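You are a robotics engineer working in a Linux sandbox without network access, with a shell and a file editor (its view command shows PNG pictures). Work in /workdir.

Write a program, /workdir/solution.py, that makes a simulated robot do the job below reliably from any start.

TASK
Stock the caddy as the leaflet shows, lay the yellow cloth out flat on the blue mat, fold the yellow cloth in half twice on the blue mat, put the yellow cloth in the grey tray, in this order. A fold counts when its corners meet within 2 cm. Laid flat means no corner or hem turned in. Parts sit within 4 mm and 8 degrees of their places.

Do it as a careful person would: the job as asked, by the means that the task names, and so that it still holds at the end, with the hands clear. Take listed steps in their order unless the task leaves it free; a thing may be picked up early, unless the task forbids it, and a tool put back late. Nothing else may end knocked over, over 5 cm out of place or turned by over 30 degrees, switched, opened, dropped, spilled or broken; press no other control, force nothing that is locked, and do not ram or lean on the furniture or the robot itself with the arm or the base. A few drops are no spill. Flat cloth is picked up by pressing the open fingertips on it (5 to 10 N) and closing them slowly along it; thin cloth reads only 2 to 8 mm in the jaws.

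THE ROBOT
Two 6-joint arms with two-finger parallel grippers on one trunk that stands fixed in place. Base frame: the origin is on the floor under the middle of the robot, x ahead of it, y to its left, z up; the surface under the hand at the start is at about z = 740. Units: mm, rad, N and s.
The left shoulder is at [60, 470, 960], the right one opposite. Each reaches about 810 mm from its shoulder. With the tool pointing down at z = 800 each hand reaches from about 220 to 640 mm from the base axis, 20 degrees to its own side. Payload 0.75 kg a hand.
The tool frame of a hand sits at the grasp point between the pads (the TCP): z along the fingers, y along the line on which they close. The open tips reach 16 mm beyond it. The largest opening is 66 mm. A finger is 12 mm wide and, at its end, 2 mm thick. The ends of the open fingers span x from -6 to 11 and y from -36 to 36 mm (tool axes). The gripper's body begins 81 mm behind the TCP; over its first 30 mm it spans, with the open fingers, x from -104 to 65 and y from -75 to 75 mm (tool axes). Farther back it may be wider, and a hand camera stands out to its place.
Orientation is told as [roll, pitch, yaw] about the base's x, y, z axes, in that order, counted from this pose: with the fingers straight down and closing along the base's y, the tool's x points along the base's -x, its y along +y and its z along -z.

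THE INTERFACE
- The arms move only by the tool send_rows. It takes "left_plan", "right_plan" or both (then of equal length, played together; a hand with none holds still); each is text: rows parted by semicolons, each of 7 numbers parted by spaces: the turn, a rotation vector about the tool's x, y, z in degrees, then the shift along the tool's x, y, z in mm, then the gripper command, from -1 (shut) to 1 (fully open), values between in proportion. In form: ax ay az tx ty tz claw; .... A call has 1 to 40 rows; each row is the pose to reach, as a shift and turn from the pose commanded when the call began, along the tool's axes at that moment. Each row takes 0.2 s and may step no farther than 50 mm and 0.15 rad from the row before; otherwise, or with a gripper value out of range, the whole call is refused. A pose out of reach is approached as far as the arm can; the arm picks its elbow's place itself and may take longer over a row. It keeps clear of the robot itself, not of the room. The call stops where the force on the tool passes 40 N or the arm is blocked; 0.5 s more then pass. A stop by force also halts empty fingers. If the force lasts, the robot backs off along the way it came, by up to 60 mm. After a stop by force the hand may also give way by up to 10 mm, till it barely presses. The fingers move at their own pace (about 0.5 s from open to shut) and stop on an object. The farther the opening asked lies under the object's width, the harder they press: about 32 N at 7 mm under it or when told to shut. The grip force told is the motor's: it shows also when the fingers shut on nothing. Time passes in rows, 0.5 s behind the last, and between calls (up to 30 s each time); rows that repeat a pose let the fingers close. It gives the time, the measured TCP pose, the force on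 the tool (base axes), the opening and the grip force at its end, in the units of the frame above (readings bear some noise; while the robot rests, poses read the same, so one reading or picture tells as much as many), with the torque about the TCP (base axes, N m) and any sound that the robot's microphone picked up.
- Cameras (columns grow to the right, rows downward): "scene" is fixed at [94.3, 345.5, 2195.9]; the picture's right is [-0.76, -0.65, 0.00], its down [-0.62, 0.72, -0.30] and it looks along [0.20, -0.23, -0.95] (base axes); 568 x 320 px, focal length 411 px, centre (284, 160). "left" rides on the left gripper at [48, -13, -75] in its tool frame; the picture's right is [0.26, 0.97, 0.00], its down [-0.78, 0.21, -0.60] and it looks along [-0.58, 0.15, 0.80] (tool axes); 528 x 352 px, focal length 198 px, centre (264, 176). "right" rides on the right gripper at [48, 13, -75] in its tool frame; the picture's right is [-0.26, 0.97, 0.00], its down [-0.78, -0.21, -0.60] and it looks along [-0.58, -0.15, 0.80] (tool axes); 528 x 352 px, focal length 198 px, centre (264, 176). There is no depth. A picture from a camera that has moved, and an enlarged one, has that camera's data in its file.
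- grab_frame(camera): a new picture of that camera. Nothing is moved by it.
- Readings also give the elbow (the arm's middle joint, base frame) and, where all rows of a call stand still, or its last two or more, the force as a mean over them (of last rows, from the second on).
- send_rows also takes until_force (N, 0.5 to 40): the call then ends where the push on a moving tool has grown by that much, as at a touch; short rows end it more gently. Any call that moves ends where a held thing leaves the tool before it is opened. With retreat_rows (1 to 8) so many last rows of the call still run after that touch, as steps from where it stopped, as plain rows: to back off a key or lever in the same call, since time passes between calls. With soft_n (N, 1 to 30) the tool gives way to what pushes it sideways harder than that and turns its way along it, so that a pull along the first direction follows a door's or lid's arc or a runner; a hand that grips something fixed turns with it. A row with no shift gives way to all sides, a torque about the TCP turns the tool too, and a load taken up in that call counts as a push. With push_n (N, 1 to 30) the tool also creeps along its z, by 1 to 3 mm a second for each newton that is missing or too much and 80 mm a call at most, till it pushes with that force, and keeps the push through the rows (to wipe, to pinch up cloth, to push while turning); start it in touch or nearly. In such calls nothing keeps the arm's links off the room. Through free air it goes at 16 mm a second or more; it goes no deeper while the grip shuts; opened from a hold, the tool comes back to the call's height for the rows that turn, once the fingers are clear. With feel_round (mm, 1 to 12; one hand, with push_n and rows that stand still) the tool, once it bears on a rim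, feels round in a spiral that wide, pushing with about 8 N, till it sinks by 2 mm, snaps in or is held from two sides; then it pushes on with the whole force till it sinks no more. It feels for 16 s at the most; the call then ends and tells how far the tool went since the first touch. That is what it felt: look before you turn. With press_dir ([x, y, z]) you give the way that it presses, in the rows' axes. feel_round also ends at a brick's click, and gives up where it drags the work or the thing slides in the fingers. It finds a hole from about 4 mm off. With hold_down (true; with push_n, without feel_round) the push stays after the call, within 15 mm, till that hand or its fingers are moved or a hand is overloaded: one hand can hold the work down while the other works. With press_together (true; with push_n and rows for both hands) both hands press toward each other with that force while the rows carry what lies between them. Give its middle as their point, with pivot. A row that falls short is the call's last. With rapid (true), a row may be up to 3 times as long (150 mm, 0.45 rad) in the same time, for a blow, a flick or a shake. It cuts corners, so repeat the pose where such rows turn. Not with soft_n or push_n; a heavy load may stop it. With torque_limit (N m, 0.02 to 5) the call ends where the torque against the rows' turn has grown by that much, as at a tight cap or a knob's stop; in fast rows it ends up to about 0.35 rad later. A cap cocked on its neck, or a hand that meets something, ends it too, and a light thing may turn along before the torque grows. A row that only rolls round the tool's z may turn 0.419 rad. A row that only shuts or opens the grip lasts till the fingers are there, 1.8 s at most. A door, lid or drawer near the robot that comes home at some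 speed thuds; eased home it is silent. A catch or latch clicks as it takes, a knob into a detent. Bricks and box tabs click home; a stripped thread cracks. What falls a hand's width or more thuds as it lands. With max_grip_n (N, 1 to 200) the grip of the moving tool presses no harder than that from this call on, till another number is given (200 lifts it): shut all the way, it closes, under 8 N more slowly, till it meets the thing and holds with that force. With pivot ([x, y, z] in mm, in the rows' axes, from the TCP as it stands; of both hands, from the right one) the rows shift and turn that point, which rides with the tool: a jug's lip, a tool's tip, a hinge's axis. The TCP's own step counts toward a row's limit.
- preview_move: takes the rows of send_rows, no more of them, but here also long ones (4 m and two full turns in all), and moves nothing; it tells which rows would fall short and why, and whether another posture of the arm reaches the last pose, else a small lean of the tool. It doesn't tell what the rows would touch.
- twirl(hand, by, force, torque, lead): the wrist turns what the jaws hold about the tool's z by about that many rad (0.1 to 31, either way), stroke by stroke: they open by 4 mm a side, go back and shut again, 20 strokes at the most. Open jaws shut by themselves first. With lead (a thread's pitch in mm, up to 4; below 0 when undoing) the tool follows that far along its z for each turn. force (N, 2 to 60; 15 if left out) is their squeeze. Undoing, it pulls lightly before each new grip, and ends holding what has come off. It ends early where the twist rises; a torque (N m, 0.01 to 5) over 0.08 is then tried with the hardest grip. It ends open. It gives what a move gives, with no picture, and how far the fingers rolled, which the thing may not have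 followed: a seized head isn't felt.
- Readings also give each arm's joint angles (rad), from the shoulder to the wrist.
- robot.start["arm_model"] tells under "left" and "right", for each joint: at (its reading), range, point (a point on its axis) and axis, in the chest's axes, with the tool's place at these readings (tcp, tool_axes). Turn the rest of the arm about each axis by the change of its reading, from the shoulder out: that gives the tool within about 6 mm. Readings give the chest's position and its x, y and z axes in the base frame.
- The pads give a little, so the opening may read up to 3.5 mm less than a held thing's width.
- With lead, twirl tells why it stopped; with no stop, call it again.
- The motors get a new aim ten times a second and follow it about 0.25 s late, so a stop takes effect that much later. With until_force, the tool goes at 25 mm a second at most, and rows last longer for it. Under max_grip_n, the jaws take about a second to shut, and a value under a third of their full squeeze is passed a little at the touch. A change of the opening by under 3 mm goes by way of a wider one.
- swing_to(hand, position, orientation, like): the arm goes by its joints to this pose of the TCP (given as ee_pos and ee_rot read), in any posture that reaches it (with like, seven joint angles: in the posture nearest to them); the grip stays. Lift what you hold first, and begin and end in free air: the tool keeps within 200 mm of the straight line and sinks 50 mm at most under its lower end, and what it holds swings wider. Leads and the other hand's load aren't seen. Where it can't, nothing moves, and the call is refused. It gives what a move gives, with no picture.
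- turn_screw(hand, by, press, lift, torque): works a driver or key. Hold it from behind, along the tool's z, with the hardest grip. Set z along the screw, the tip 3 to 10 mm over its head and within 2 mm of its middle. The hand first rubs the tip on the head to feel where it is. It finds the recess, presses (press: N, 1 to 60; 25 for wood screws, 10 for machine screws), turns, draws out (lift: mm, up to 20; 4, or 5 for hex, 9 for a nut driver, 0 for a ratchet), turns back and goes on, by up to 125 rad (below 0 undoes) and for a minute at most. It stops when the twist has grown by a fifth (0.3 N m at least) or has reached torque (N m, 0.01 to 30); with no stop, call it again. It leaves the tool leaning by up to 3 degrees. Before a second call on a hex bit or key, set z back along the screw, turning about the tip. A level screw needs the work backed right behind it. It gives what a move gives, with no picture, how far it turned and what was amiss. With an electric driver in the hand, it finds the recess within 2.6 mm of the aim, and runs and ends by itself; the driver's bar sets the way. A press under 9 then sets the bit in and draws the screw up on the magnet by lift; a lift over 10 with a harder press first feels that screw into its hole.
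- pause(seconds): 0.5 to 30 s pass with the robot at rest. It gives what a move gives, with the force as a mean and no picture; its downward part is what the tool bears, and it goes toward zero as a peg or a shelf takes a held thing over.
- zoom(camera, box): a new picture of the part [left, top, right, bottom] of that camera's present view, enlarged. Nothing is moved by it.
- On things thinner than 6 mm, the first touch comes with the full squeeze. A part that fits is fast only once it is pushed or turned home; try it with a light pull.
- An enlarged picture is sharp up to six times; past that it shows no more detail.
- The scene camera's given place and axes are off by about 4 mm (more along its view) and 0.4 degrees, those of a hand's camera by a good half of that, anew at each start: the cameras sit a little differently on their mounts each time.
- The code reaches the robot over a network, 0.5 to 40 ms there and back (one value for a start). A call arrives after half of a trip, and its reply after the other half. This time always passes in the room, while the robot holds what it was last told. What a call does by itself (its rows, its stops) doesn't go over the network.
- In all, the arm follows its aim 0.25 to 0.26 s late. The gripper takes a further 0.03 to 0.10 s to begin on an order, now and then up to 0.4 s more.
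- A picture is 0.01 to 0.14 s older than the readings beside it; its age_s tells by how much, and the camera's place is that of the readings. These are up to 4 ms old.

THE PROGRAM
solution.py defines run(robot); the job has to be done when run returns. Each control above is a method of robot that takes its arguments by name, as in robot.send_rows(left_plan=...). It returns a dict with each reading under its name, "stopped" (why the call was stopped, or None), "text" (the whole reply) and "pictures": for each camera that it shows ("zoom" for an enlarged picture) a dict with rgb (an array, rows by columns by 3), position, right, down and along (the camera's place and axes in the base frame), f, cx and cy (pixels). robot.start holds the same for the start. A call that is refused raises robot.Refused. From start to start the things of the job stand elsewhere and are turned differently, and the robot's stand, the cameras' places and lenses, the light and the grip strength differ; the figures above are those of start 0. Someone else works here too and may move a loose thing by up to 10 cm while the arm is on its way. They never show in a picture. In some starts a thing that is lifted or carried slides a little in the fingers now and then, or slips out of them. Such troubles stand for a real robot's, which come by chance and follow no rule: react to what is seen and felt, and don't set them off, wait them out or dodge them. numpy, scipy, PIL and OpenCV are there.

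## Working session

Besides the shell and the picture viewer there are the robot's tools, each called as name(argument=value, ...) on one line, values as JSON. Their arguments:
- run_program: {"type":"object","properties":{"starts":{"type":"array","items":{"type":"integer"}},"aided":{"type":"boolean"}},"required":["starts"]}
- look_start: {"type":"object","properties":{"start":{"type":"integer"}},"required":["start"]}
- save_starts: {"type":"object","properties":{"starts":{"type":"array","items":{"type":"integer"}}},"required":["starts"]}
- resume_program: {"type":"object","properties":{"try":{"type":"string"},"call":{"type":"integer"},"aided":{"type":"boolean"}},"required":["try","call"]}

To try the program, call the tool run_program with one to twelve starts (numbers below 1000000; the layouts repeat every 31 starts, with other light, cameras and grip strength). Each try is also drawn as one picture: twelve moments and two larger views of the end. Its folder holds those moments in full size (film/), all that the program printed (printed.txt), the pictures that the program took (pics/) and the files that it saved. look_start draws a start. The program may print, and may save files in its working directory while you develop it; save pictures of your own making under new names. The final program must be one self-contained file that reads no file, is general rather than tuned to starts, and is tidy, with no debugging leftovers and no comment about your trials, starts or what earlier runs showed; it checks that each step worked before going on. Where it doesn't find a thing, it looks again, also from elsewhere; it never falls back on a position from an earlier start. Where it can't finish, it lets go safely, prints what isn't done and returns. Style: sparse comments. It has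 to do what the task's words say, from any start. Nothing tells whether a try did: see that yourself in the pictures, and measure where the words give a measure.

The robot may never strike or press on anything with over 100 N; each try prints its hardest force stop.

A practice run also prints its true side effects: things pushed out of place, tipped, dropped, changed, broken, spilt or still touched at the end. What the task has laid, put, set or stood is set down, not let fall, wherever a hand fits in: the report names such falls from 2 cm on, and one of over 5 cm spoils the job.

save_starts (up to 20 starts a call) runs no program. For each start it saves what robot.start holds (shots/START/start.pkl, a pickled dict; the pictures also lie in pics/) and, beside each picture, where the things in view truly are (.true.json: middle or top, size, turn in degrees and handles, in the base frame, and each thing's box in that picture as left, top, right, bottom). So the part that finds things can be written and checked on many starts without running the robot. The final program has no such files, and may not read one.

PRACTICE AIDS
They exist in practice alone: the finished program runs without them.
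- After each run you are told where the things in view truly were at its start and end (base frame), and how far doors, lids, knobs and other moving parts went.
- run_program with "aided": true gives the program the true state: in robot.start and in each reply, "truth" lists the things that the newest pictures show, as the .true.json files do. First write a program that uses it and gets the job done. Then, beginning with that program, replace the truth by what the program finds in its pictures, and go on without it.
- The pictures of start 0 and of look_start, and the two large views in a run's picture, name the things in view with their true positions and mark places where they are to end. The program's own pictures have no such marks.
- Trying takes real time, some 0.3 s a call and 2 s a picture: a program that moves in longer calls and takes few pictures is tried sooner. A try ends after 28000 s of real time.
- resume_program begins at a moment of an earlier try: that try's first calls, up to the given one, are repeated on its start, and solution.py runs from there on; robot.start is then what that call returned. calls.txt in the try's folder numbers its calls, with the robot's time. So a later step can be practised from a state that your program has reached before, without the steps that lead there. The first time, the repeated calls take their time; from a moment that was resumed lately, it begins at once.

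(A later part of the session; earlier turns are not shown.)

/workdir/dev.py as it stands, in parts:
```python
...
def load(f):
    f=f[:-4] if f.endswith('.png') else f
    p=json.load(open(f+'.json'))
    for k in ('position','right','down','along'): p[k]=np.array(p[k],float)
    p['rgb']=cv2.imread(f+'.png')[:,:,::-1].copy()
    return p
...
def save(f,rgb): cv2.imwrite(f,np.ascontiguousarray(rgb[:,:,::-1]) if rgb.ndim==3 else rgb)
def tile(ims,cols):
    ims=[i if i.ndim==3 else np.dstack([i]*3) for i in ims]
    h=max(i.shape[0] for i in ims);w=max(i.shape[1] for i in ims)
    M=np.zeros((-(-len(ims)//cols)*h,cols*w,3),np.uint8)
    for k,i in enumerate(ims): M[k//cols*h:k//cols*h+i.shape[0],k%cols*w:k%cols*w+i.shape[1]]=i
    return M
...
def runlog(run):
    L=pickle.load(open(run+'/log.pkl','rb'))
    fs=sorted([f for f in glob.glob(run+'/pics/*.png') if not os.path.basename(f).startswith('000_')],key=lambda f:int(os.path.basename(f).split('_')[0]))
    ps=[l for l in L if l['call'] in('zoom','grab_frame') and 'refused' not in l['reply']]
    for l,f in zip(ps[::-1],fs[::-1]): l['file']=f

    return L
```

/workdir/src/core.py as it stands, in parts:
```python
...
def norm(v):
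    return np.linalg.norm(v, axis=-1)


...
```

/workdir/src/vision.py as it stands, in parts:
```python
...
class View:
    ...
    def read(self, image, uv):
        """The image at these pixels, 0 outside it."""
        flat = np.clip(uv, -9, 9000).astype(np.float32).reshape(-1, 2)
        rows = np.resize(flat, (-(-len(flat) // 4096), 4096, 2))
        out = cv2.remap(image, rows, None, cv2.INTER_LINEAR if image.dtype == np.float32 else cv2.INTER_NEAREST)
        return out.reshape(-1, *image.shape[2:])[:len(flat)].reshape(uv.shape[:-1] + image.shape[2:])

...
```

```bash
cd /workdir && cat src/core.py && cat src/exp20.py src/exp21.py && cat src/logger.py && cat fd.py
```

```text
"""Stock the cleaning caddy, then spread, fold and tray the yellow cloth."""
import functools
import itertools
import re

import cv2
import numpy as np
from scipy.spatial import cKDTree
from scipy.spatial.transform import Rotation

HANDS = ('left', 'right')
UP = np.array([0., 0., 1.])
TABLE = 740.
MAT_TOP = TABLE + 2
OPEN = 66.
TIP = 16.


class Failed(Exception):
    pass


# ---------------------------------------------------------------- geometry

def norm(v):
    return np.linalg.norm(v, axis=-1)


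def unit(v):
    v = np.asarray(v, float)
    return v / (norm(v)[..., None] + 1e-12)


def at(xy, z):
    return np.array([xy[0], xy[1], z], float)


def heading(v):
    return np.arctan2(v[1], v[0])


def toward(angle):
    return np.array([np.cos(angle), np.sin(angle)])


def perp(v):
    return np.array([-v[1], v[0]])


def wrap(angle, period=2 * np.pi):
    return (angle + period / 2) % period - period / 2


def rot(x, y=None, z=None):
    return cv2.Rodrigues(np.array(x if y is None else [x, y, z], float))[0]


def rotvec(R):
    return Rotation.from_matrix(R).as_rotvec()


def pose(p=(0, 0, 0), R=np.eye(3)):
    T = np.eye(4)
    T[:3, :3], T[:3, 3] = R, p
    return T


def nudge(x):
    return pose(x[:3], rot(x[3:6]))


def inv(T):
    return pose(-T[:3, :3].T @ T[:3, 3], T[:3, :3].T)


def apply(T, X):
    return np.asarray(X, float) @ T[:3, :3].T + T[:3, 3]


def shifted(T, d):
    return pose(T[:3, 3] + d, T[:3, :3])


def drawn_back(T, distance):
    return shifted(T, -distance * T[:3, 2])


def blend(A, B, t):
    turn = rotvec(A[:3, :3].T @ B[:3, :3])
    return pose(A[:3, 3] + t * (B[:3, 3] - A[:3, 3]), A[:3, :3] @ rot(t * turn))


def resampled(poses, count):
    places = np.arange(1, count) * (len(poses) - 1) / count
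    return [blend(poses[int(t)], poses[int(t) + 1], t % 1) for t in places] + poses[-1:]


def leaning(p, yaw, lean):
    """Tool at p, its jaws closing level and across yaw, its fingers leaning toward yaw."""
    return pose(p, rot(0, 0, yaw) @ rot(0, -lean, 0) @ DOWN)


def tips(T):
    return T[:3, 3] + TIP * T[:3, 2]


def camera_pose(picture):
    axes = np.array([picture['right'], picture['down'], picture['along']]).T
    return pose(picture['position'], Rotation.from_matrix(axes).as_matrix())


# ---------------------------------------------------------------- arms

UPPER = np.array([59.55, 0., 300.])
FORE = 300.
WRIST = 199.8
FLANGE = np.array([[0., 0., 1.], [0., 1., 0.], [-1., 0., 0.]])
DOWN = np.diag([-1., 1., -1.])
REACH = 590.
STIFFNESS = np.array([43., 265., 227., 78., 37., 10.])
FRICTION = np.array([.002, .011, .008, .001, .003, .001])


def block(low, high, counts):
    """Points through a solid between two rectangles, each given as (z, x0, x1, y0, y1)."""
    u, v, w = (g.ravel() for g in np.meshgrid(*[np.linspace(0, 1, n) for n in counts]))
    z, x0, x1, y0, y1 = np.outer(low, 1 - w) + np.outer(high, w)
    return np.c_[x0 + u * (x1 - x0), y0 + v * (y1 - y0), z]


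@functools.lru_cache(None)
def hand_shape(side, gap):
    """Convex pieces of a hand in its tool frame; the first two are the fingers' ends."""
    g, cam = gap / 2, -13 if side == 'left' else 13
    end = block((TIP, -6, 6, g, g + 2), (-45, -29, 29, g + 5, g + 27), (4, 2, 7))
    root = block((-45, -29, 29, g + 5, g + 27), (-72, -24, 24, g + 5, g + 28), (4, 2, 3))
    return [end, end * [1, -1, 1], root, root * [1, -1, 1],
            block((-72, -22, 22, -75, 75), (-97, -22, 22, -75, 75), (4, 11, 2)),
            block((-73, 22, 66, cam - 11, cam + 11), (-96, 22, 66, cam - 11, cam + 11), (4, 3, 2)),
            block((-103, -105, -28, -24, 24), (-148, -105, -28, -24, 24), (6, 4, 3)),
            block((-97, -30, 30, -28, 28), (-225, -30, 30, -32, 32), (3, 3, 6))]


class Arm:
    """Kinematics of one arm, as its motors read it and as it truly stands."""

    def __init__(self, side, model, chest):
        self.side = side
        self.shoulder = np.array(model['point'][1]) + np.round(chest)
        self.limits = np.delete(np.array(model['range']), 2, 0)
        self.error = np.zeros(21)
        self.mount = None
        self.read = self.aim = self.goal = None
        self.gap = self.opening = OPEN
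        self.way = np.zeros(6)
        self.trim = np.zeros(6)

    def elbow(self, q):
        return self.shoulder + rot(0, 0, q[0]) @ rot(0, q[1], 0) @ UPPER

    def forward(self, q):
        R = rot(0, 0, q[0]) @ rot(0, q[1], 0)
        p = self.shoulder + R @ UPPER
        R = R @ rot(0, q[2] - np.pi / 2, 0) @ rot(q[3], 0, 0)
        p = p + R[:, 0] * FORE
        R = R @ rot(0, q[4], 0) @ rot(q[5], 0, 0)
        return pose(p + R[:, 0] * WRIST, R @ FLANGE)

    def joints(self, T):
        w = T[:3, 3] - WRIST * T[:3, 2] - self.shoulder
        upper = norm(UPPER)
        d = np.clip(norm(w), 50, upper + FORE - 1)
        slope = np.arctan2(norm(w[:2]), w[2])
        a = slope - np.arccos((upper ** 2 + d * d - FORE ** 2) / (2 * upper * d))
        b = slope + np.arccos((FORE ** 2 + d * d - upper ** 2) / (2 * FORE * d))
        a -= np.arctan2(UPPER[0], UPPER[2])
        M = (rot(0, 0, heading(w)) @ rot(0, b - np.pi / 2, 0)).T @ T[:3, :3] @ FLANGE.T
        return np.array([heading(w), a, b - a, np.arctan2(M[1, 0], -M[2, 0]),
                         np.arccos(np.clip(M[0, 0], -1, 1)), np.arctan2(M[0, 1], M[0, 2])])

    def reaches(self, T, spare=0.):
        q = self.joints(T)
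        return (norm(T[:3, 3] - WRIST * T[:3, 2] - self.shoulder) < REACH + 3 - spare
                and q[4] > .15 and abs(q[3]) < 1.9
                and (q > self.limits[:, 0] + .15).all() and (q < self.limits[:, 1] - .15).all())

    def true_pose(self, q, error=None):
        e = self.error if error is None else error
        base = pose(self.shoulder) @ nudge(e[6:12]) @ pose(-self.shoulder)
        bend = e[12:15] * np.sin([q[1] + .2, q[1] + q[2], q[1] + q[2] + q[4]])
        return base @ self.forward(q + e[:6] + [0, bend[0], bend[1], 0, bend[2], 0])

    def camera_on_tool(self, error=None):
        e = self.error if error is None else error
        return self.mount @ nudge(e[15:21])

    def joints_for(self, T):
        guess = T
        for _ in range(4):
            q = self.joints(guess)
            guess = self.forward(q) @ inv(self.true_pose(q)) @ T
        return self.joints(guess)

    @property
    def q(self):
        return self.joints(self.read)

    @property
    def tool(self):
        return self.true_pose(self.q)

    def shape(self, T, gap, links=4):
        """Convex pieces of the hand and of so many links behind it, in the base frame."""
        q = self.joints(T)
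        pieces = [apply(T, piece) for piece in hand_shape(self.side, round(gap))]
        chain = [T[:3, 3] - WRIST * T[:3, 2], self.elbow(q),
                 self.shoulder + rot(0, 0, q[0]) @ rot(0, q[1], 0) @ (UPPER * UP),
                 self.shoulder, at(self.shoulder, TABLE + 60)]
        for a, b, r in zip(chain, chain[1:], (32, 45, 35, 75)[:links]):
            along, across = unit(b - a), at(perp(toward(q[0])), 0)
            frame = pose(a, np.c_[np.cross(across, along), across, along])
            pieces.append(apply(frame, block((-20, -r, r, -r - 14, r + 14),
                                             (norm(b - a) + 20, -r, r, -r - 14, r + 14), (2, 3, 7))))
        return pieces

    def lead(self, q, way):
        """How far the motors must aim past q to beat gravity and friction."""
        out = np.sin(q[1] + .2)
        sag = np.array([0, -.007 - .016 * out, -.008 * np.sin(q[1] + q[2]), 0, 0, 0])
        return sag + way * FRICTION * [1, .5 + out, 1, 1, 1, 1] + self.trim

    def bend_for(self, q, force):
        """How far the motors must aim past q for the fingertips to press down with this force."""
        rise = np.array([tips(self.forward(q + d))[2] for d in np.eye(6) * 1e-3]) - tips(self.forward(q))[2]
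        return -force * rise / STIFFNESS

    @property
    def grips(self):
        return self.gap > self.opening + .5

    def bearing(self, p):
        return heading(np.asarray(p)[:2] - self.shoulder[:2])

    def pointing(self, p, yaw=None, lean=0., length=WRIST):
        """Tool at p, fingers down, leaning outward by at least `lean` and as far as reach needs."""
        b = self.bearing(p)
        R = rot(0, 0, b if yaw is None else yaw) @ DOWN
        axis = at(-perp(toward(b)), 0)
        while lean < 1.2 and norm(p - length * (rot(lean * axis) @ R)[:, 2] - self.shoulder) > REACH:
            lean += .01
        return pose(p, rot(lean * axis) @ R)

    def tips_at(self, p, yaw=None, lean=0.):
        """As pointing, for the point between the fingertips."""
        T = self.pointing(p, yaw, lean, WRIST + TIP)
        return shifted(T, -TIP * T[:3, 2])

    def route(self, A, B):
        """A straight way from A to B on which the wrist stays within its range."""
        qa, qb = self.joints(A), self.joints(B)
        n = int(max(norm(B[:3, 3] - A[:3, 3]) / 40, abs(qb - qa).max() / .22)) + 1
        return [self.within_reach(pose(blend(A, B, t)[:3, 3], self.forward(qa + t * (qb - qa))[:3, :3]))
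                for t in np.arange(1, n) / n] + [B]

    def within_reach(self, T):
        w = T[:3, 3] - WRIST * T[:3, 2] - self.shoulder
        return shifted(T, -unit(w * [1, 1, 0]) * max(0, norm(w) - REACH))


class Body:
    """The robot's controls in terms of true tool poses."""

    def __init__(self, robot):
        self.robot = robot
        start = robot.start
        self.arms = {h: Arm(h, start['arm_model'][h], start['chest position']) for h in HANDS}
        self.left, self.right = self.arms['left'], self.arms['right']
        self.take(start)
        for arm in self.arms.values():
            arm.aim = arm.goal = arm.read
            arm.mount = inv(arm.read) @ camera_pose(start['pictures'][arm.side])

    def take(self, reply):
        self.reply = reply
        for h, arm in self.arms.items():
            R = Rotation.from_euler('xyz', reply[h + '_ee_rot']).as_matrix() @ DOWN
            arm.read = pose(reply[h + '_ee_pos'], R)
            arm.gap = reply[h + '_finger_gap']
            arm.force = np.array(reply.get(h + '_mean force', reply[h + '_contact_force']))

    def swing(self, arm, T):
        q = arm.joints_for(T)
        arm.way = np.sign(q - arm.q)
        arm.trim[:] = 0
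        aim = arm.forward(q + arm.lead(q, arm.way))
        sign = -1 if arm.side == 'left' else 1
        self.take(self.robot.swing_to(
            hand=arm.side, position=aim[:3, 3].tolist(),
            orientation=Rotation.from_matrix(aim[:3, :3] @ DOWN).as_euler('xyz').tolist(),
            like=np.insert(q * [sign, 1, 1, sign, 1, sign], 2, 0).tolist()))
        arm.aim, arm.goal = aim, T

    def play(self, rows, rapid=False):
        """rows: for each arm a list of (aimed pose, opening). True if all of them ran."""
        gripping = [arm for arm in rows if arm.grips and rows[arm][-1][1] <= arm.opening]
        while all(rows.values()):
            rows, plans = self.within_limits(rows, 3 if rapid else 1), {'rapid': True} if rapid else {}
            for arm, steps in rows.items():
                lines = []
                for T, opening in steps[:40]:
                    D = inv(arm.aim) @ T
                    numbers = [*np.degrees(rotvec(D[:3, :3])), *D[:3, 3], 2 * opening / OPEN - 1]
                    lines.append(' '.join('%.3f' % v for v in numbers))
                plans[arm.side + '_plan'] = '; '.join(lines)
            self.take(self.robot.send_rows(**plans))
            slip = re.search(r'row (\d+).*left the tool', self.reply['stopped'] or '')
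            done = int(slip[1]) if slip else 40
            for arm, steps in rows.items():
                arm.aim, arm.opening = steps[:done][-1]
            if self.reply['stopped'] or 'out of reach' in self.reply['text']:
                for arm in rows:
                    arm.aim = arm.read
                if not (slip and all(arm.grips for arm in gripping)):
                    for arm in rows:
                        arm.goal = arm.tool
                    return False
            rows = {arm: steps[done:] for arm, steps in rows.items()}
        return True

    def follow(self, paths, speed=150., opening=None, rest=0):
        """Lead the arms together through their lists of poses."""
        count = max(len(path) for path in paths.values())
        paths = {arm: resampled([arm.goal, *path], count) for arm, path in paths.items()}
        rows = {arm: [] for arm in paths}
        last = {arm: (arm.goal, arm.q) for arm in paths}
        for k in range(count):
            moves = [inv(last[arm][0]) @ path[k] for arm, path in paths.items()]
            n = max(max(norm(D[:3, 3]) / (.2 * speed), norm(rotvec(D[:3, :3])) / .12) for D in moves)
            n = max(1, int(np.ceil(n)))
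            for arm, path in paths.items():
                begin, before = last[arm]
                for i in range(1, n + 1):
                    q = arm.joints_for(blend(begin, path[k], i / n))
                    arm.way = np.clip(arm.way + (q - before) / .003, -1, 1)
                    rows[arm].append(arm.forward(q + arm.lead(q, arm.way)))
                    before = q
                last[arm] = path[k], before
        for arm, aims in rows.items():
            arm.goal = paths[arm][-1]
            rows[arm] = [(T, arm.opening if opening is None else opening) for T in aims + aims[-1:] * rest]
        return self.play(rows)

    @staticmethod
    def within_limits(rows, scale):
        fine = {arm: [(arm.aim, arm.opening)] for arm in rows}
        for row in zip(*rows.values()):
            steps = [inv(fine[arm][-1][0]) @ T for arm, (T, _) in zip(rows, row)]
            n = 1 + int(max(max(norm(D[:3, 3]) / 49, norm(rotvec(D[:3, :3])) / .145) for D in steps) / scale)
            for arm, (T, opening) in zip(rows, row):
                begin = fine[arm][-1][0]
                fine[arm] += [(blend(begin, T, i / n), opening) for i in range(1, n + 1)]
        return {arm: steps[1:] for arm, steps in fine.items()}

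    def move(self, arm, *poses, **options):
        return self.follow({arm: poses}, **options)

    def correct(self, *arms, share=1.):
        """From now on, make up for what these arms, free in the air, miss their goals by."""
        for arm in arms:
            arm.trim = np.clip(arm.trim + share * (arm.joints_for(arm.goal) - arm.q), -.04, .04)

    def jaws(self, arms, opening, steps=1, sink=0.):
        """Open or shut in even steps; rows that also move the hand keep an even pace."""
        shares = np.arange(1, steps + 1) / steps
        return self.play({arm: [(shifted(arm.aim, -sink * t * UP), arm.opening + t * (opening - arm.opening))
                                for t in [*shares, 1]] for arm in arms})

    def press(self, slides, stages):
        """At their goals, bear down through these stages of (force, opening), a row each, sliding by so much."""
        rows = {arm: [] for arm in slides}
        for arm, slide in slides.items():
            for (force, opening), t in zip(stages, np.linspace(0, 1, len(stages))):
                q = arm.joints_for(shifted(arm.goal, t * slide))
                rows[arm].append((arm.forward(q + arm.lead(q, arm.way) + arm.bend_for(q, force)), opening))
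            arm.goal = shifted(arm.goal, slide)
        return self.play({arm: steps + steps[-1:] for arm, steps in rows.items()})
BASE=dict(slope=0.,z=28,shake=.65,rounds=9,wing=18,lag=4)
def closeups(f,s,ks):
    a=f.body.right
    for k in ks:
        p=s.quad[k];p=at(p-toward(a.bearing(p))*75,MAT_TOP+45)
        f.travel(a,a.tips_at(p),opening=OPEN);f.world.zoom('right',at(s.quad[k],MAT_TOP+5)+ring(8)*48);keep(close=(a.tool@a.camera_on_tool(),corners(f.world)))
@logged
def run(robot):
    PAR.update(BASE);np.random.seed(int(abs(robot.start['left_ee_pos'][0]*977+robot.start['right_ee_pos'][1]*131)));ch=np.random.choice
    b=Body(robot);w=World(b);k=Stocker(b,w)
    k.survey()
    for p in w.parts:
        note('=====',p.name,b.reply['time_s']);k.stock(p)
    k.park(b.left);k.calibrate(b.right);k.seek(w.tray);dump(w)
    f=Folder(b,w);s=f.see(w.mat.xy+[100,-200],380)
    for cycle in range(2):
        PAR.update(wing=int(ch([18,34])));note('===== flatten',b.reply['time_s'],PAR['wing'])
        s=f.flatten(s);rep(w,s,'flat')
        for fn,tag,a,zs,lags,ks in ((f.first_fold,'fold1',250,[17,27],[0,6],[2,3]),(f.second_fold,'fold2',185,[27,35],[3,8],[2])):
            PAR.update(slope=ch([0,.25]),z=ch(zs),lag=ch(lags),wing=int(ch([18,34])));note('PAR',PAR['slope'],PAR['z'],PAR['lag'],PAR['wing'])
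            for extra in (0,4):
                fn(s,extra);s=f.see();rep(w,s,tag)
                if s.area<a*a: break
            closeups(f,s,ks)
        f.held=[]
    f.into_tray(s,np.array([1,0]));s=f.see(w.tray.xy+[0,100]);rep(w,s,'tray');note('in',w.tray.beyond(s.points).max(),s.middle-w.tray.xy)
BASE=dict(slope=0.,z=28,shake=.65,rounds=9,inner=0,lag=4,tilt=.06,force=8)
@logged
def run(robot):
    PAR.update(BASE)
    b,w,alt=resumed(robot,'032_start45');f=Folder(b,w)
    s=f.see()
    for _ in range(2):
        plan=f.plan_pinch(s.hem_grips(s.ends[3],s.ends[0]))
        if f.pinch(plan,20):
            state(w,plan,'up');f.release(plan)
        s=f.see();note('=====',np.array([s.recess(k) for k in range(4)]))
    for k in (0,3): f.stroke(s,s.corner(k),unit(s.corner(k)-s.middle),45)
    s=f.see();note('=====',np.array([s.recess(k) for k in range(4)]))
    PAR['inner']=1
    for iron in (1,0):
        plan=f.plan_pinch(s.hem_grips(s.ends[1],s.ends[2]))
        if plan and f.pinch(plan,20):
            state(w,plan,'up')
            if iron:
                b.follow(above(plan,2),speed=60);b.press(dict.fromkeys(plan,0*UP),[(8,0),(8,0)]+[(8,o) for o in (6,12,18,24,30)]);b.follow(above(plan,40),speed=90)
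            else: f.release(plan)
        s=f.see();note('=====',iron,np.array([s.recess(k) for k in range(4)]))
import pickle as _pk, time as _tm, traceback as _tb
LOG = []
NOTES = []
def note(*a):
    NOTES.append('[%d] ' % len(LOG) + ' '.join(np.array2string(x, precision=2, suppress_small=True, max_line_width=200).replace('\n', '') if isinstance(x, np.ndarray) else '%.2f' % x if isinstance(x, float) else str(x) for x in a))
def keep(**k):
    if LOG: LOG[-1].setdefault('extra', {}).update(k)
class Logged:
    def __init__(s, r):
        s._r = r; s.start = r.start; s.Refused = r.Refused
    def __getattr__(s, n):
        def f(**k):
            t = _tm.time()
            try:
                a = getattr(s._r, n)(**k)
            except s.Refused as e:
                LOG.append(dict(call=n, args=k, reply={'refused': str(e)}, real=0)); raise
            LOG.append(dict(call=n, args=k, reply={x: y for x, y in a.items() if x != 'pictures'}, real=_tm.time() - t))
            return a
        return f
def logged(main):
    def run(robot):
        t = _tm.time()
        _pk.dump({k: v for k, v in robot.start.items() if k != 'pictures'}, open('start.pkl', 'wb'))
        try:
            main(Logged(robot))
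        except Exception:
            note(_tb.format_exc()); print(_tb.format_exc().split('\n')[-2])
        note('real', _tm.time() - t, 'cpu', _tm.process_time())
        _pk.dump(LOG, open('log.pkl', 'wb')); open('notes.txt', 'w').write('\n'.join(NOTES) + '\n')
    return run
def snap(view, world, tag):
    im = np.clip(view.rgb, 0, 255).astype(np.uint8)
    im[view.classes == 0] = im[view.classes == 0] // 2 + np.uint8([70, 0, 70])
    for (x, y), g in zip(*world.debug): cv2.circle(im, (int(x * 16), int(y * 16)), 20, (0, 255, 0) if g else (255, 0, 0), -1, cv2.LINE_AA, 4)
    SNAPS.append((len(LOG), tag, im))
    if len(SNAPS) > 300: SNAPS.pop(0)
SNAPS = []
SHOWN = []
def show(k, s, outline=False):
    im = np.clip(s.rgb, 0, 255).astype(np.uint8).copy()
    c = [t for t in LOG[-1]['reply'].get('truth', []) if t['name'] == 'yellow cloth']
    if c:
        C = np.array(c[0]['own_corners']); m = [t for t in k.body.robot.start['truth'] if t['name'] == 'blue mat'] or [t for t in LOG[-1]['reply']['truth'] if t['name'] == 'blue mat']
        C[:, :2] += k.world.mat.xy - m[0]['top'][:2]; s.true = C
        if not outline: note('cloth', C.astype(int), c[0]['lies_open'], c[0]['top_z'], 'area', s.area ** .5, norm(C - np.roll(C, 1, 0)).astype(int))
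        for j, p in enumerate(C): cv2.circle(im, tuple(int(v) for v in p[:2] - s.origin), 5, [(255, 0, 0), (0, 255, 0), (255, 0, 255), (0, 255, 255)][j], 1)
    if outline and s.found: cv2.polylines(im, [np.int32(s.points - s.origin)], True, (255, 255, 255))
    im = np.ascontiguousarray(im.transpose(1, 0, 2)[::-1, ::-1, ::-1])
    cv2.putText(im, str(len(LOG)), (40, 60), 0, .7, (255, 255, 255), 2)
    cv2.imwrite('top_%03d.png' % len(LOG), im)
def dump(w, name='world.pkl'):
    _pk.dump((w.x, w.P, [(t.base, t.stocked) for t in w.things], w.gains), open(name, 'wb'))
def resumed(robot, run):
    import json
    d = '/workdir/runs/' + run; now = robot.start
    robot.start = _pk.load(open(d + '/start.pkl', 'rb'))
    robot.start['pictures'] = {c: dict(json.load(open(f'{d}/pics/000_{c}.json')), rgb=cv2.imread(f'{d}/pics/000_{c}.png')) for c in ('scene', 'left', 'right')}
    b = Body(robot); w = World(b)
    w.x[:], w.P, B, w.gains = _pk.load(open(d + '/world.pkl', 'rb'))
    for t, x in zip(w.things, B): t.base, t.stocked = x if isinstance(x, tuple) else (x, False)
    b.take(robot.pause(seconds=.5))
    for a in b.arms.values(): b.swing(a, a.tool)
    return b, w, 'left_ee_pos' in now
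def closeup(w, a, r=55):
    w.zoom(a.side, tips(a.tool) + ring(8) * r)
    c = [t for t in LOG[-1]['reply'].get('truth', []) if t['name'] == 'yellow cloth']
    if c:
        m = [t for t in w.body.robot.start['truth'] if t['name'] == 'blue mat']
        C = np.array(c[0]['own_corners']) + at(w.mat.xy - m[0]['top'][:2], 0) - tips(a.tool)
        note('corner-tip', a.side, C[norm(C).argmin()].round())
def variant(first):
    import glob, os
    return sum(int(os.path.basename(d)[:3]) >= first for d in glob.glob('/workdir/runs/*') if os.path.exists(d + '/notes.txt'))
def corners(w):
    c = [t for t in LOG[-1]['reply'].get('truth', []) if t['name'] == 'yellow cloth']
    m = [t for t in w.body.robot.start['truth'] if t['name'] == 'blue mat']
    return np.array(c[0]['own_corners']) + at(w.mat.xy - m[0]['top'][:2], 0) if c else np.zeros((4, 3))
def state(w,arms,tag): note(tag,'tips',[tips(a.tool).round().astype(int).tolist() for a in arms],'C',corners(w).round().astype(int).tolist())
PAR = {}
def rep(w, s, tag):
    C = corners(w); D = C - np.roll(C, 1, 0)
    note('=====', tag, '3d', norm(D).round(), 'xy', norm(D[:, :2]).round(), 'diag', norm(C[:2] - C[2:]).round(), 'sides', s.sides.round(), 'ang', s.angles(14)[s.ends].round(), 'area', s.area ** .5)
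def tell_flaw(f, s): note('flaw', s.rucks(), s.sides.round(), np.array([s.recess(k) for k in range(4)]).round(), 'over', f.world.mat.beyond(s.quad).max(), (s.middle - f.centre).round())
# fd.py runs : fold digest + pictures
from dev import *
import sys,re
rows=[]
f3=lambda v:','.join('%d'%x for x in v)
for d in sorted(sum([glob.glob('runs/'+a+'*') for a in sys.argv[1:]],[])):
    order=None;keep=[];last='';stage=1
    for l in open(d+'/notes.txt').read().split('\n'):
        w=l.split()
        if len(w)<2: continue
        if '===== flat ' in l: print('\n##',d[-2:],end='');keep+=[None]*(-len(keep)%5)+[int(w[0][1:-1])];stage=1
        if '===== flatten' in l: stage=0
        if not stage: continue
        if w[1] in('up','hang','mid','end') and 'C [' in l:
            T,C=[np.array(eval(x)) for x in l.split('tips ')[1].split(' C ')]
            if len(T)<2: continue
            one=np.linalg.norm(T[0]-T[1])>170
            if w[1]=='up' and one:
                a,b=[np.linalg.norm(C-t,axis=1).argmin() for t in T];order=[a,b,(a+2)%4,(b+2)%4]
            if order is None: continue
            T1,T2,B2,B1=C[order]
            if w[1]=='mid' and last=='mid': continue
            if one and w[1]=='mid': B0=B1,B2
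            if one and w[1]=='end': print(' T-tip',f3(T1-T[0]),f3(T2-T[1]),'tip-B',f3(T[0]-B1),f3(T[1]-B2),'Bmoved',(B1-B0[0])[1],(B2-B0[1])[1],end='')
            if not one and w[1]=='up': print(' T1,B1-tip',f3(T1-T[1]),f3(B1-T[1]),end='')
            if not one and w[1]=='hang': print(' hangT2-B2',f3(T2-B2),end='')
            if not one and w[1]=='end': print(' tip-B2',f3(T[1]-B2),end='')
            if w[1]=='mid' and not one: keep.append(int(w[0][1:-1])+3)
            last=w[1]
        if w[1]=='cloth': C=np.array([[int(v) for v in x.split()] for x in re.findall(r'\[([^\[\]]*)\]',l)[1:5]]);top=l.split(']] ')[1].split()[:2]
        if w[1] in('PAR','MISSED','PUT','STOPPED','gaps','in'): print('',' '.join(w[1:])[:24].replace('PAR ','').replace('0.','.'),end='')
        if w[1]=='=====' and w[2] in('fold1','fold2','tray') and order:
            T1,T2,B2,B1=C[order];keep.append(int(w[0][1:-1]))
            print(' >>',w[2],f3(T1-B1),f3(T2-B2),*(() if w[2]=='fold1' else ('B1-B2',f3(B1-B2),'MAX',int(max(np.linalg.norm(C-np.roll(C,1,0),axis=1))))),end='\n    ')
    for n in keep+[None]*(-len(keep)%5):
        f=d+'/top_%03d.png'%(n or 0)
        if not os.path.exists(f): rows.append(np.zeros((9,9,3),np.uint8));continue
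        t=cv2.imread(f)[:,:,::-1]
        m=(t[...,0].astype(int)-t[...,2]>90);y,x=[int(np.clip(np.median(c),h,len(t)-h)) for c,h in zip(np.nonzero(m),(155,155))]
        rows.append(cv2.resize(t[y-155:y+155,x-155:x+155],(190,190),interpolation=cv2.INTER_AREA));cv2.putText(rows[-1],d[-2:]+':%d'%n,(3,16),0,.5,(255,255,255),1)
save('v/a.png',tile(rows,10))
```

```bash
cd /workdir && cat dev.py | head -60 && cat > nd.py <<'EOF'
# nd.py runs : how the corners move during the fold-2 nip
from dev import *
import sys,re,pickle
f3=lambda v:','.join('%d'%round(x) for x in v)
def C(L,i):
    c=[t for t in L[i-1]['reply'].get('truth',[]) if t['name']=='yellow cloth']
    return np.array(c[0]['own_corners']) if c else None
for d in sorted(sum([glob.glob('runs/'+a+'*') for a in sys.argv[1:]],[])):
    L=pickle.load(open(d+'/log.pkl','rb'));N=open(d+'/notes.txt').read().split('\n')
    for k,l in enumerate(N):
        w=l.split()
        if len(w)>1 and w[1]=='nipped': nip=int(w[0][1:-1]);gaps=l.split('nipped')[1].split(']')[0]
        if len(w)>1 and w[1]=='up' and 'C [' in l:
            T,c=[np.array(eval(x)) for x in l.split('tips ')[1].split(' C ')]
            if len(T)<2 or np.linalg.norm(T[0]-T[1])>170:
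                if len(T)==2: a,b=[np.linalg.norm(c-t,axis=1).argmin() for t in T];order=[a,b,(a+2)%4,(b+2)%4]
                continue
            up=int(w[0][1:-1]);A,B,U=C(L,nip-2)[order],C(L,nip)[order],C(L,up)[order]
            h=[x for x in N[k:k+8] if ' hang ' in x]
            H=np.array(eval(h[0].split(' C ')[1]))[order] if h else U*0
            print(d[5:],nip,gaps,'before T1-B1',f3(A[0]-A[3]),'T2-B2',f3(A[1]-A[2]),'| nip moves T2',f3((B-A)[1]),'B2',f3((B-A)[2]),'T1',f3((B-A)[0]),'B1',f3((B-A)[3]),'| up T2-B2',f3(U[1]-U[2]),'hang',f3(H[1]-H[2]))
EOF
python3 nd.py 074 076 079
```

```text
import json,cv2,numpy as np,pickle,glob,os
def load(f):
    f=f[:-4] if f.endswith('.png') else f
    p=json.load(open(f+'.json'))
    for k in ('position','right','down','along'): p[k]=np.array(p[k],float)
    p['rgb']=cv2.imread(f+'.png')[:,:,::-1].copy()
    return p
def proj(p,X):
    d=np.array(X,float)-p['position']
    z=d@p['along']
    return np.stack([d@p['right']/z*p['f']+p['cx'],d@p['down']/z*p['f']+p['cy']],-1)
def rect(p,c,z,half,res,yaw=0):
    a=np.arange(-half,half,res)
    U,V=np.meshgrid(a,-a)
    cs,sn=np.cos(yaw),np.sin(yaw)
    X=np.stack([c[0]+cs*U-sn*V,c[1]+sn*U+cs*V,np.full_like(U,z)],-1)
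    uv=proj(p,X).astype(np.float32)-.5
    return cv2.remap(p['rgb'],uv[...,0],uv[...,1],cv2.INTER_CUBIC)
def save(f,rgb): cv2.imwrite(f,np.ascontiguousarray(rgb[:,:,::-1]) if rgb.ndim==3 else rgb)
def tile(ims,cols):
    ims=[i if i.ndim==3 else np.dstack([i]*3) for i in ims]
    h=max(i.shape[0] for i in ims);w=max(i.shape[1] for i in ims)
    M=np.zeros((-(-len(ims)//cols)*h,cols*w,3),np.uint8)
    for k,i in enumerate(ims): M[k//cols*h:k//cols*h+i.shape[0],k%cols*w:k%cols*w+i.shape[1]]=i
    return M
def truth(i):
    T={}
    for c in ['scene','left','right']:
        for t in json.load(open(f'/workdir/shots/{i}/pics/000_{c}.true.json'))['things']: T[t['name']]=t
    return T
def runlog(run):
    L=pickle.load(open(run+'/log.pkl','rb'))
    fs=sorted([f for f in glob.glob(run+'/pics/*.png') if not os.path.basename(f).startswith('000_')],key=lambda f:int(os.path.basename(f).split('_')[0]))
    ps=[l for l in L if l['call'] in('zoom','grab_frame') and 'refused' not in l['reply']]
    for l,f in zip(ps[::-1],fs[::-1]): l['file']=f

    return L
074_start45 37  [3.5, 2.3 before T1-B1 11,-4,-2 T2-B2 3,14,13 | nip moves T2 -18,7,-2 B2 -17,6,0 T1 -11,12,6 B1 2,15,-2 | up T2-B2 2,14,11 hang 23,3,5
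076_start65 338  [9.4, 1.8 before T1-B1 9,-22,1 T2-B2 4,10,6 | nip moves T2 -16,5,0 B2 -16,5,0 T1 9,-2,26 B1 6,6,-1 | up T2-B2 4,10,6 hang 6,-10,1
076_start68 361  [8.5, 3.4 before T1-B1 22,-17,24 T2-B2 20,-18,22 | nip moves T2 -22,-8,-2 B2 -21,-7,0 T1 1,-5,5 B1 12,-1,0 | up T2-B2 19,-19,20 hang 36,2,-7
076_start70 339  [2.0, 2.3 before T1-B1 14,-16,1 T2-B2 10,17,-8 | nip moves T2 -20,12,0 B2 -18,12,-1 T1 7,0,17 B1 16,3,-5 | up T2-B2 8,18,-7 hang 0,-2,0
079_start64 410  [8.2, 6.8 before T1-B1 9,3,0 T2-B2 -14,-6,4 | nip moves T2 -19,-1,-2 B2 -19,-2,-1 T1 2,3,21 B1 -1,7,-1 | up T2-B2 -14,-5,3 hang 1,-20,14
079_start72 317  [10.9, 8.8 before T1-B1 7,4,1 T2-B2 -14,-20,2 | nip moves T2 -22,1,0 B2 -23,-1,0 T1 -5,14,8 B1 2,5,2 | up T2-B2 -14,-18,2 hang 54,-207,50
079_start73 346  [4.8, 6.7 before T1-B1 1,15,4 T2-B2 -22,3,15 | nip moves T2 -14,16,0 B2 -14,17,0 T1 9,-3,18 B1 2,4,3 | up T2-B2 -23,1,15 hang 29,-7,21
079_start73 491  [2.5, 9.0 before T1-B1 8,7,-2 T2-B2 -3,-5,8 | nip moves T2 -19,7,1 B2 -18,3,0 T1 -5,1,14 B1 0,18,5 | up T2-B2 -3,-1,9 hang 13,2,1
079_start74 460  [6.3, 8.0 before T1-B1 -7,25,5 T2-B2 -23,12,22 | nip moves T2 -16,9,0 B2 -15,8,0 T1 13,14,3 B1 3,12,-1 | up T2-B2 -24,13,22 hang 24,-24,42
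079_start74 716  [7.3, 2.4 before T1-B1 -10,5,-6 T2-B2 -16,-6,0 | nip moves T2 -17,6,0 B2 -16,8,0 T1 10,9,-2 B1 6,19,4 | up T2-B2 -18,-8,0 hang 21,-19,21
079_start75 323  [2.2, 8.7 before T1-B1 9,3,3 T2-B2 3,12,0 | nip moves T2 -14,3,1 B2 -13,3,0 T1 -6,-1,12 B1 -3,19,0 | up T2-B2 2,12,1 hang 6,-36,10
079_start75 463  [8.4, 6.2 before T1-B1 -5,6,2 T2-B2 7,9,-3 | nip moves T2 -29,-9,-1 B2 -25,-7,-1 T1 5,5,7 B1 3,13,15 | up T2-B2 3,8,-2 hang -5,-51,26
079_start81 372  [2.8, 11.0 before T1-B1 6,3,1 T2-B2 -4,-9,1 | nip moves T2 -22,7,2 B2 -20,8,0 T1 -4,16,23 B1 0,-6,8 | up T2-B2 -5,-10,3 hang -8,-64,8
079_start81 536  [3.8, 2.2 before T1-B1 6,16,5 T2-B2 -6,10,20 | nip moves T2 -19,1,-1 B2 -18,3,0 T1 -2,-14,22 B1 6,-2,0 | up T2-B2 -7,9,19 hang 0,0,0
079_start94 401  [2.1, 7.1 before T1-B1 -5,6,0 T2-B2 -12,-10,15 | nip moves T2 -19,15,-2 B2 -20,15,0 T1 2,6,13 B1 -1,7,10 | up T2-B2 -11,-11,13 hang 12,-5,16
079_start94 535  [2.1, 6.5 before T1-B1 0,16,0 T2-B2 0,15,12 | nip moves T2 -24,0,-3 B2 -22,3,0 T1 11,9,9 B1 -1,15,3 | up T2-B2 -2,12,10 hang 30,-24,23
```

```bash
cd /workdir && cat > up.py <<'EOF'
from dev import *
import sys
ims=[]
for d in sorted(sum([glob.glob('runs/'+a+'*') for a in sys.argv[1:]],[])):
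    L=runlog(d);N=open(d+'/notes.txt').read().split('\n')
    for l in N:
        w=l.split()
        if len(w)>1 and w[1]=='gaps':
            n=int(w[0][1:-1]);p=load(L[n]['file'])['rgb']
            p=cv2.resize(p[90:260,170:360],None,fx=2,fy=2,interpolation=cv2.INTER_CUBIC)
            cv2.putText(p,d[-2:]+':%d '%n+' '.join(w[2:]),(3,16),0,.55,(255,0,0),2);ims.append(p)
save('v/a.png',tile(ims,4))
EOF
python3 up.py 079
```

```text
(no output)
```

View /workdir/v/a.png

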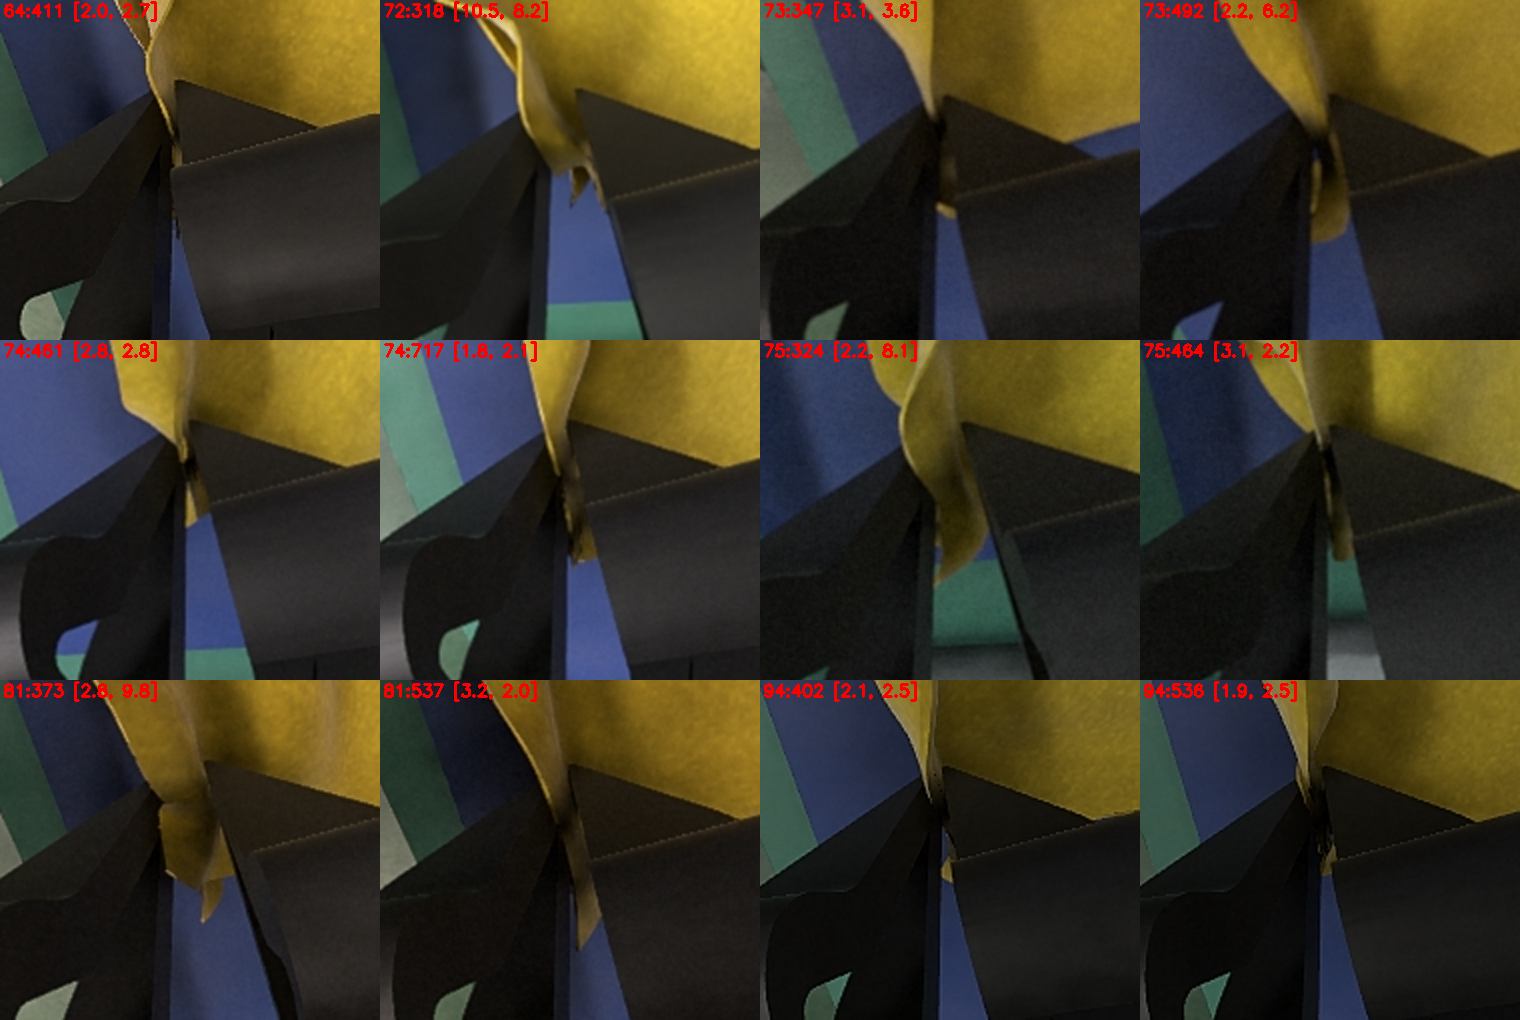

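```bash
cd /workdir && cat > hg.py <<'EOF'
from dev import *
import sys,re,pickle
f3=lambda v:','.join('%d'%round(x) for x in v)
for d in sorted(sum([glob.glob('runs/'+a+'*') for a in sys.argv[1:]],[])):
    N=open(d+'/notes.txt').read().split('\n');last=''
    for k,l in enumerate(N):
        w=l.split()
        if len(w)>1 and w[1] in('up','hang','mid') and 'C [' in l:
            T,c=[np.array(eval(x)) for x in l.split('tips ')[1].split(' C ')]
            if len(T)<2: continue
            if np.linalg.norm(T[0]-T[1])>170:
                if w[1]=='up': a,b=[np.linalg.norm(c-t,axis=1).argmin() for t in T];order=[a,b,(a+2)%4,(b+2)%4]
                continue
            if last==w[1]: continue
            last=w[1]
            y=T[0]-T[1];y=y*[1,1,0]/np.linalg.norm(y[:2]);R=np.array([[y[1],-y[0],0],y,[0,0,1]])
            T1,T2,B2,B1=(c[order]-T[1])@R.T
            if w[1]=='up': print('\n',d[5:],w[0],end='')
            print(' |',w[1],'T1',f3(T1),'B1',f3(B1),'T2',f3(T2),'B2',f3(B2),*(['L',f3((T[0]-T[1])@R.T)] if w[1]=='hang' else []),end='')
EOF
python3 hg.py 074 076 079; ls runs/079_start75/film; sed -n 318,335p runs/079_start75/calls.txt | cut -c1-120
```

```text
 074_start45 [38] | up T1 -18,-17,6 B1 -14,-15,-5 T2 243,-38,-20 B2 240,-52,-31 | hang T1 -18,-21,8 B1 -12,-18,-6 T2 35,-11,-254 B2 12,-13,-259 L 0,76,2 | mid T1 -18,-21,9 B1 -12,-18,-6 T2 -82,-23,-115 B2 -88,-22,-106
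 076_start65 [339] | up T1 -2,-23,27 B1 -14,8,-1 T2 251,-11,-10 B2 246,-21,-16 | hang T1 1,-23,27 B1 -15,10,-1 T2 0,-4,-257 B2 -6,6,-258 L 0,99,14 | mid T1 -1,-25,25 B1 -13,8,-1 T2 -146,-41,-86 B2 -153,-37,-92
 076_start68 [362] | up T1 10,-21,28 B1 0,0,0 T2 244,-31,-10 B2 225,-12,-30 | hang T1 7,-21,28 B1 0,1,0 T2 20,-18,-254 B2 -16,-17,-247 L 0,83,17 | mid T1 7,-23,26 B1 1,1,-2 T2 -119,-47,-116 B2 -126,-55,-99
 076_start70 [340] | up T1 5,-18,21 B1 0,1,-2 T2 249,5,-20 B2 240,-13,-13 | hang T1 6,-20,22 B1 1,0,-1 T2 6,-2,-260 B2 6,0,-260 L 0,101,3 | mid T1 5,-19,20 B1 0,2,-2 T2 -141,-34,-98 B2 -156,-26,-102
 079_start64 [411] | up T1 -4,-23,25 B1 -13,-21,-2 T2 232,-28,-3 B2 246,-23,-6 | hang T1 -4,-23,23 B1 -12,-21,-3 T2 13,-21,-248 B2 11,-1,-262 L 0,90,10 | mid T1 -3,-23,22 B1 -12,-21,-3 T2 -137,-48,-96 B2 -166,-22,-100
 079_start72 [318] | up T1 -4,-10,10 B1 -3,-22,6 T2 232,-40,-18 B2 248,-24,-20 | hang T1 -4,-8,9 B1 2,5,-91 T2 13,-79,-232 B2 -36,129,-282 L 0,94,5 | mid T1 -4,-9,10 B1 -29,52,-97 T2 -117,-101,-100 B2 -187,169,-104
 079_start73 [347] | up T1 -1,-5,23 B1 -10,-18,-4 T2 233,-3,-6 B2 256,-6,-21 | hang T1 0,-4,23 B1 -10,-17,-4 T2 37,-33,-239 B2 8,-24,-260 L 0,90,0 | mid T1 -2,-7,20 B1 -12,-18,-8 T2 -129,-49,-94 B2 -158,-30,-98
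 079_start73 [492] | up T1 -12,-20,16 B1 -15,-8,1 T2 243,-29,-3 B2 246,-29,-12 | hang T1 -2,-14,21 B1 -12,-9,-4 T2 -20,-53,-247 B2 -33,-55,-248 L 0,92,-18 | mid T1 -4,-16,18 B1 -13,-8,-6 T2 -123,-35,-122 B2 -142,-53,-98
 079_start74 [461] | up T1 0,9,6 B1 -7,-12,-10 T2 228,-10,7 B2 251,-25,-15 | hang T1 1,9,6 B1 -7,-13,-9 T2 48,-49,-224 B2 25,-24,-266 L 0,91,6 | mid T1 1,10,6 B1 -7,-12,-10 T2 -101,-57,-108 B2 -154,-38,-108
 079_start74 [717] | up T1 -3,-17,0 B1 2,-11,12 T2 233,-22,-21 B2 250,-13,-21 | hang T1 -4,-16,-1 B1 2,-12,11 T2 30,-22,-231 B2 8,-4,-252 L 0,71,13 | mid T1 0,-19,-1 B1 1,-10,11 T2 -95,-51,-97 B2 -123,-27,-86
 079_start75 [324] | up T1 -10,-26,21 B1 -16,-8,-4 T2 250,-12,-13 B2 249,-24,-14 | hang T1 -12,-28,19 B1 -24,98,-72 T2 20,-16,-258 B2 14,20,-268 L 0,84,6 | mid T1 -12,-27,20 B1 -39,83,-74 T2 -138,-53,-89 B2 -188,34,-95
 079_start75 [464] | up T1 -2,-14,11 B1 -1,-12,17 T2 236,-32,-9 B2 232,-40,-7 | hang T1 -3,-15,11 B1 -2,-13,17 T2 1,-53,-237 B2 6,-2,-263 L 0,92,6 | mid T1 -3,-14,11 B1 -2,-12,16 T2 -118,-84,-100 B2 -165,-16,-106
 079_start81 [373] | up T1 -7,-5,27 B1 -7,-30,12 T2 243,-33,-17 B2 248,-23,-20 | hang T1 -7,-17,17 B1 -62,19,-62 T2 -1,-9,-266 B2 5,55,-274 L 0,88,3 | mid T1 -8,-16,19 B1 -38,11,-80 T2 -137,-59,-101 B2 -185,92,-107
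 079_start81 [537] | up T1 -4,-23,32 B1 -1,-30,1 T2 243,-15,13 B2 249,-24,-6
 079_start94 [402] | up T1 0,-18,4 B1 -4,-20,-1 T2 238,-19,-8 B2 249,-8,-21 | hang T1 0,-18,4 B1 -3,-19,-2 T2 16,-14,-250 B2 4,-9,-266 L 0,96,7 | mid T1 -1,-18,2 B1 -3,-18,-5 T2 -129,-42,-109 B2 -164,-24,-109
 079_start94 [536] | up T1 1,2,12 B1 -11,-9,-4 T2 240,-9,-11 B2 242,-21,-21 | hang T1 0,1,12 B1 -9,-14,-5 T2 43,-51,-230 B2 13,-27,-253 L 0,93,5 | mid T1 0,1,11 B1 -11,-10,-6 T2 -109,-75,-96 B2 -139,-41,-10000_0s.png
01_46s.png
02_70s.png
03_105s.png
04_134s.png
05_193s.png
06_243s.png
07_353s.png
08_443s.png
09_615s.png
10_721s.png
11_812s.png
318 484.2 s grab_frame
319 485.1 s send_rows
320 486.3 s send_rows
321 487.4 s send_rows
322 488.9 s send_rows
323 491.8 s send_rows
324 492.8 s send_rows
325 492.8 s grab_frame
326 497.4 s send_rows
327 501.3 s send_rows
328 503.4 s send_rows
329 503.4 s zoom
330 503.4 s grab_frame
331 503.4 s grab_frame
332 506.0 s send_rows
333 506.0 s zoom
334 506.0 s grab_frame
335 506.0 s grab_frame
```

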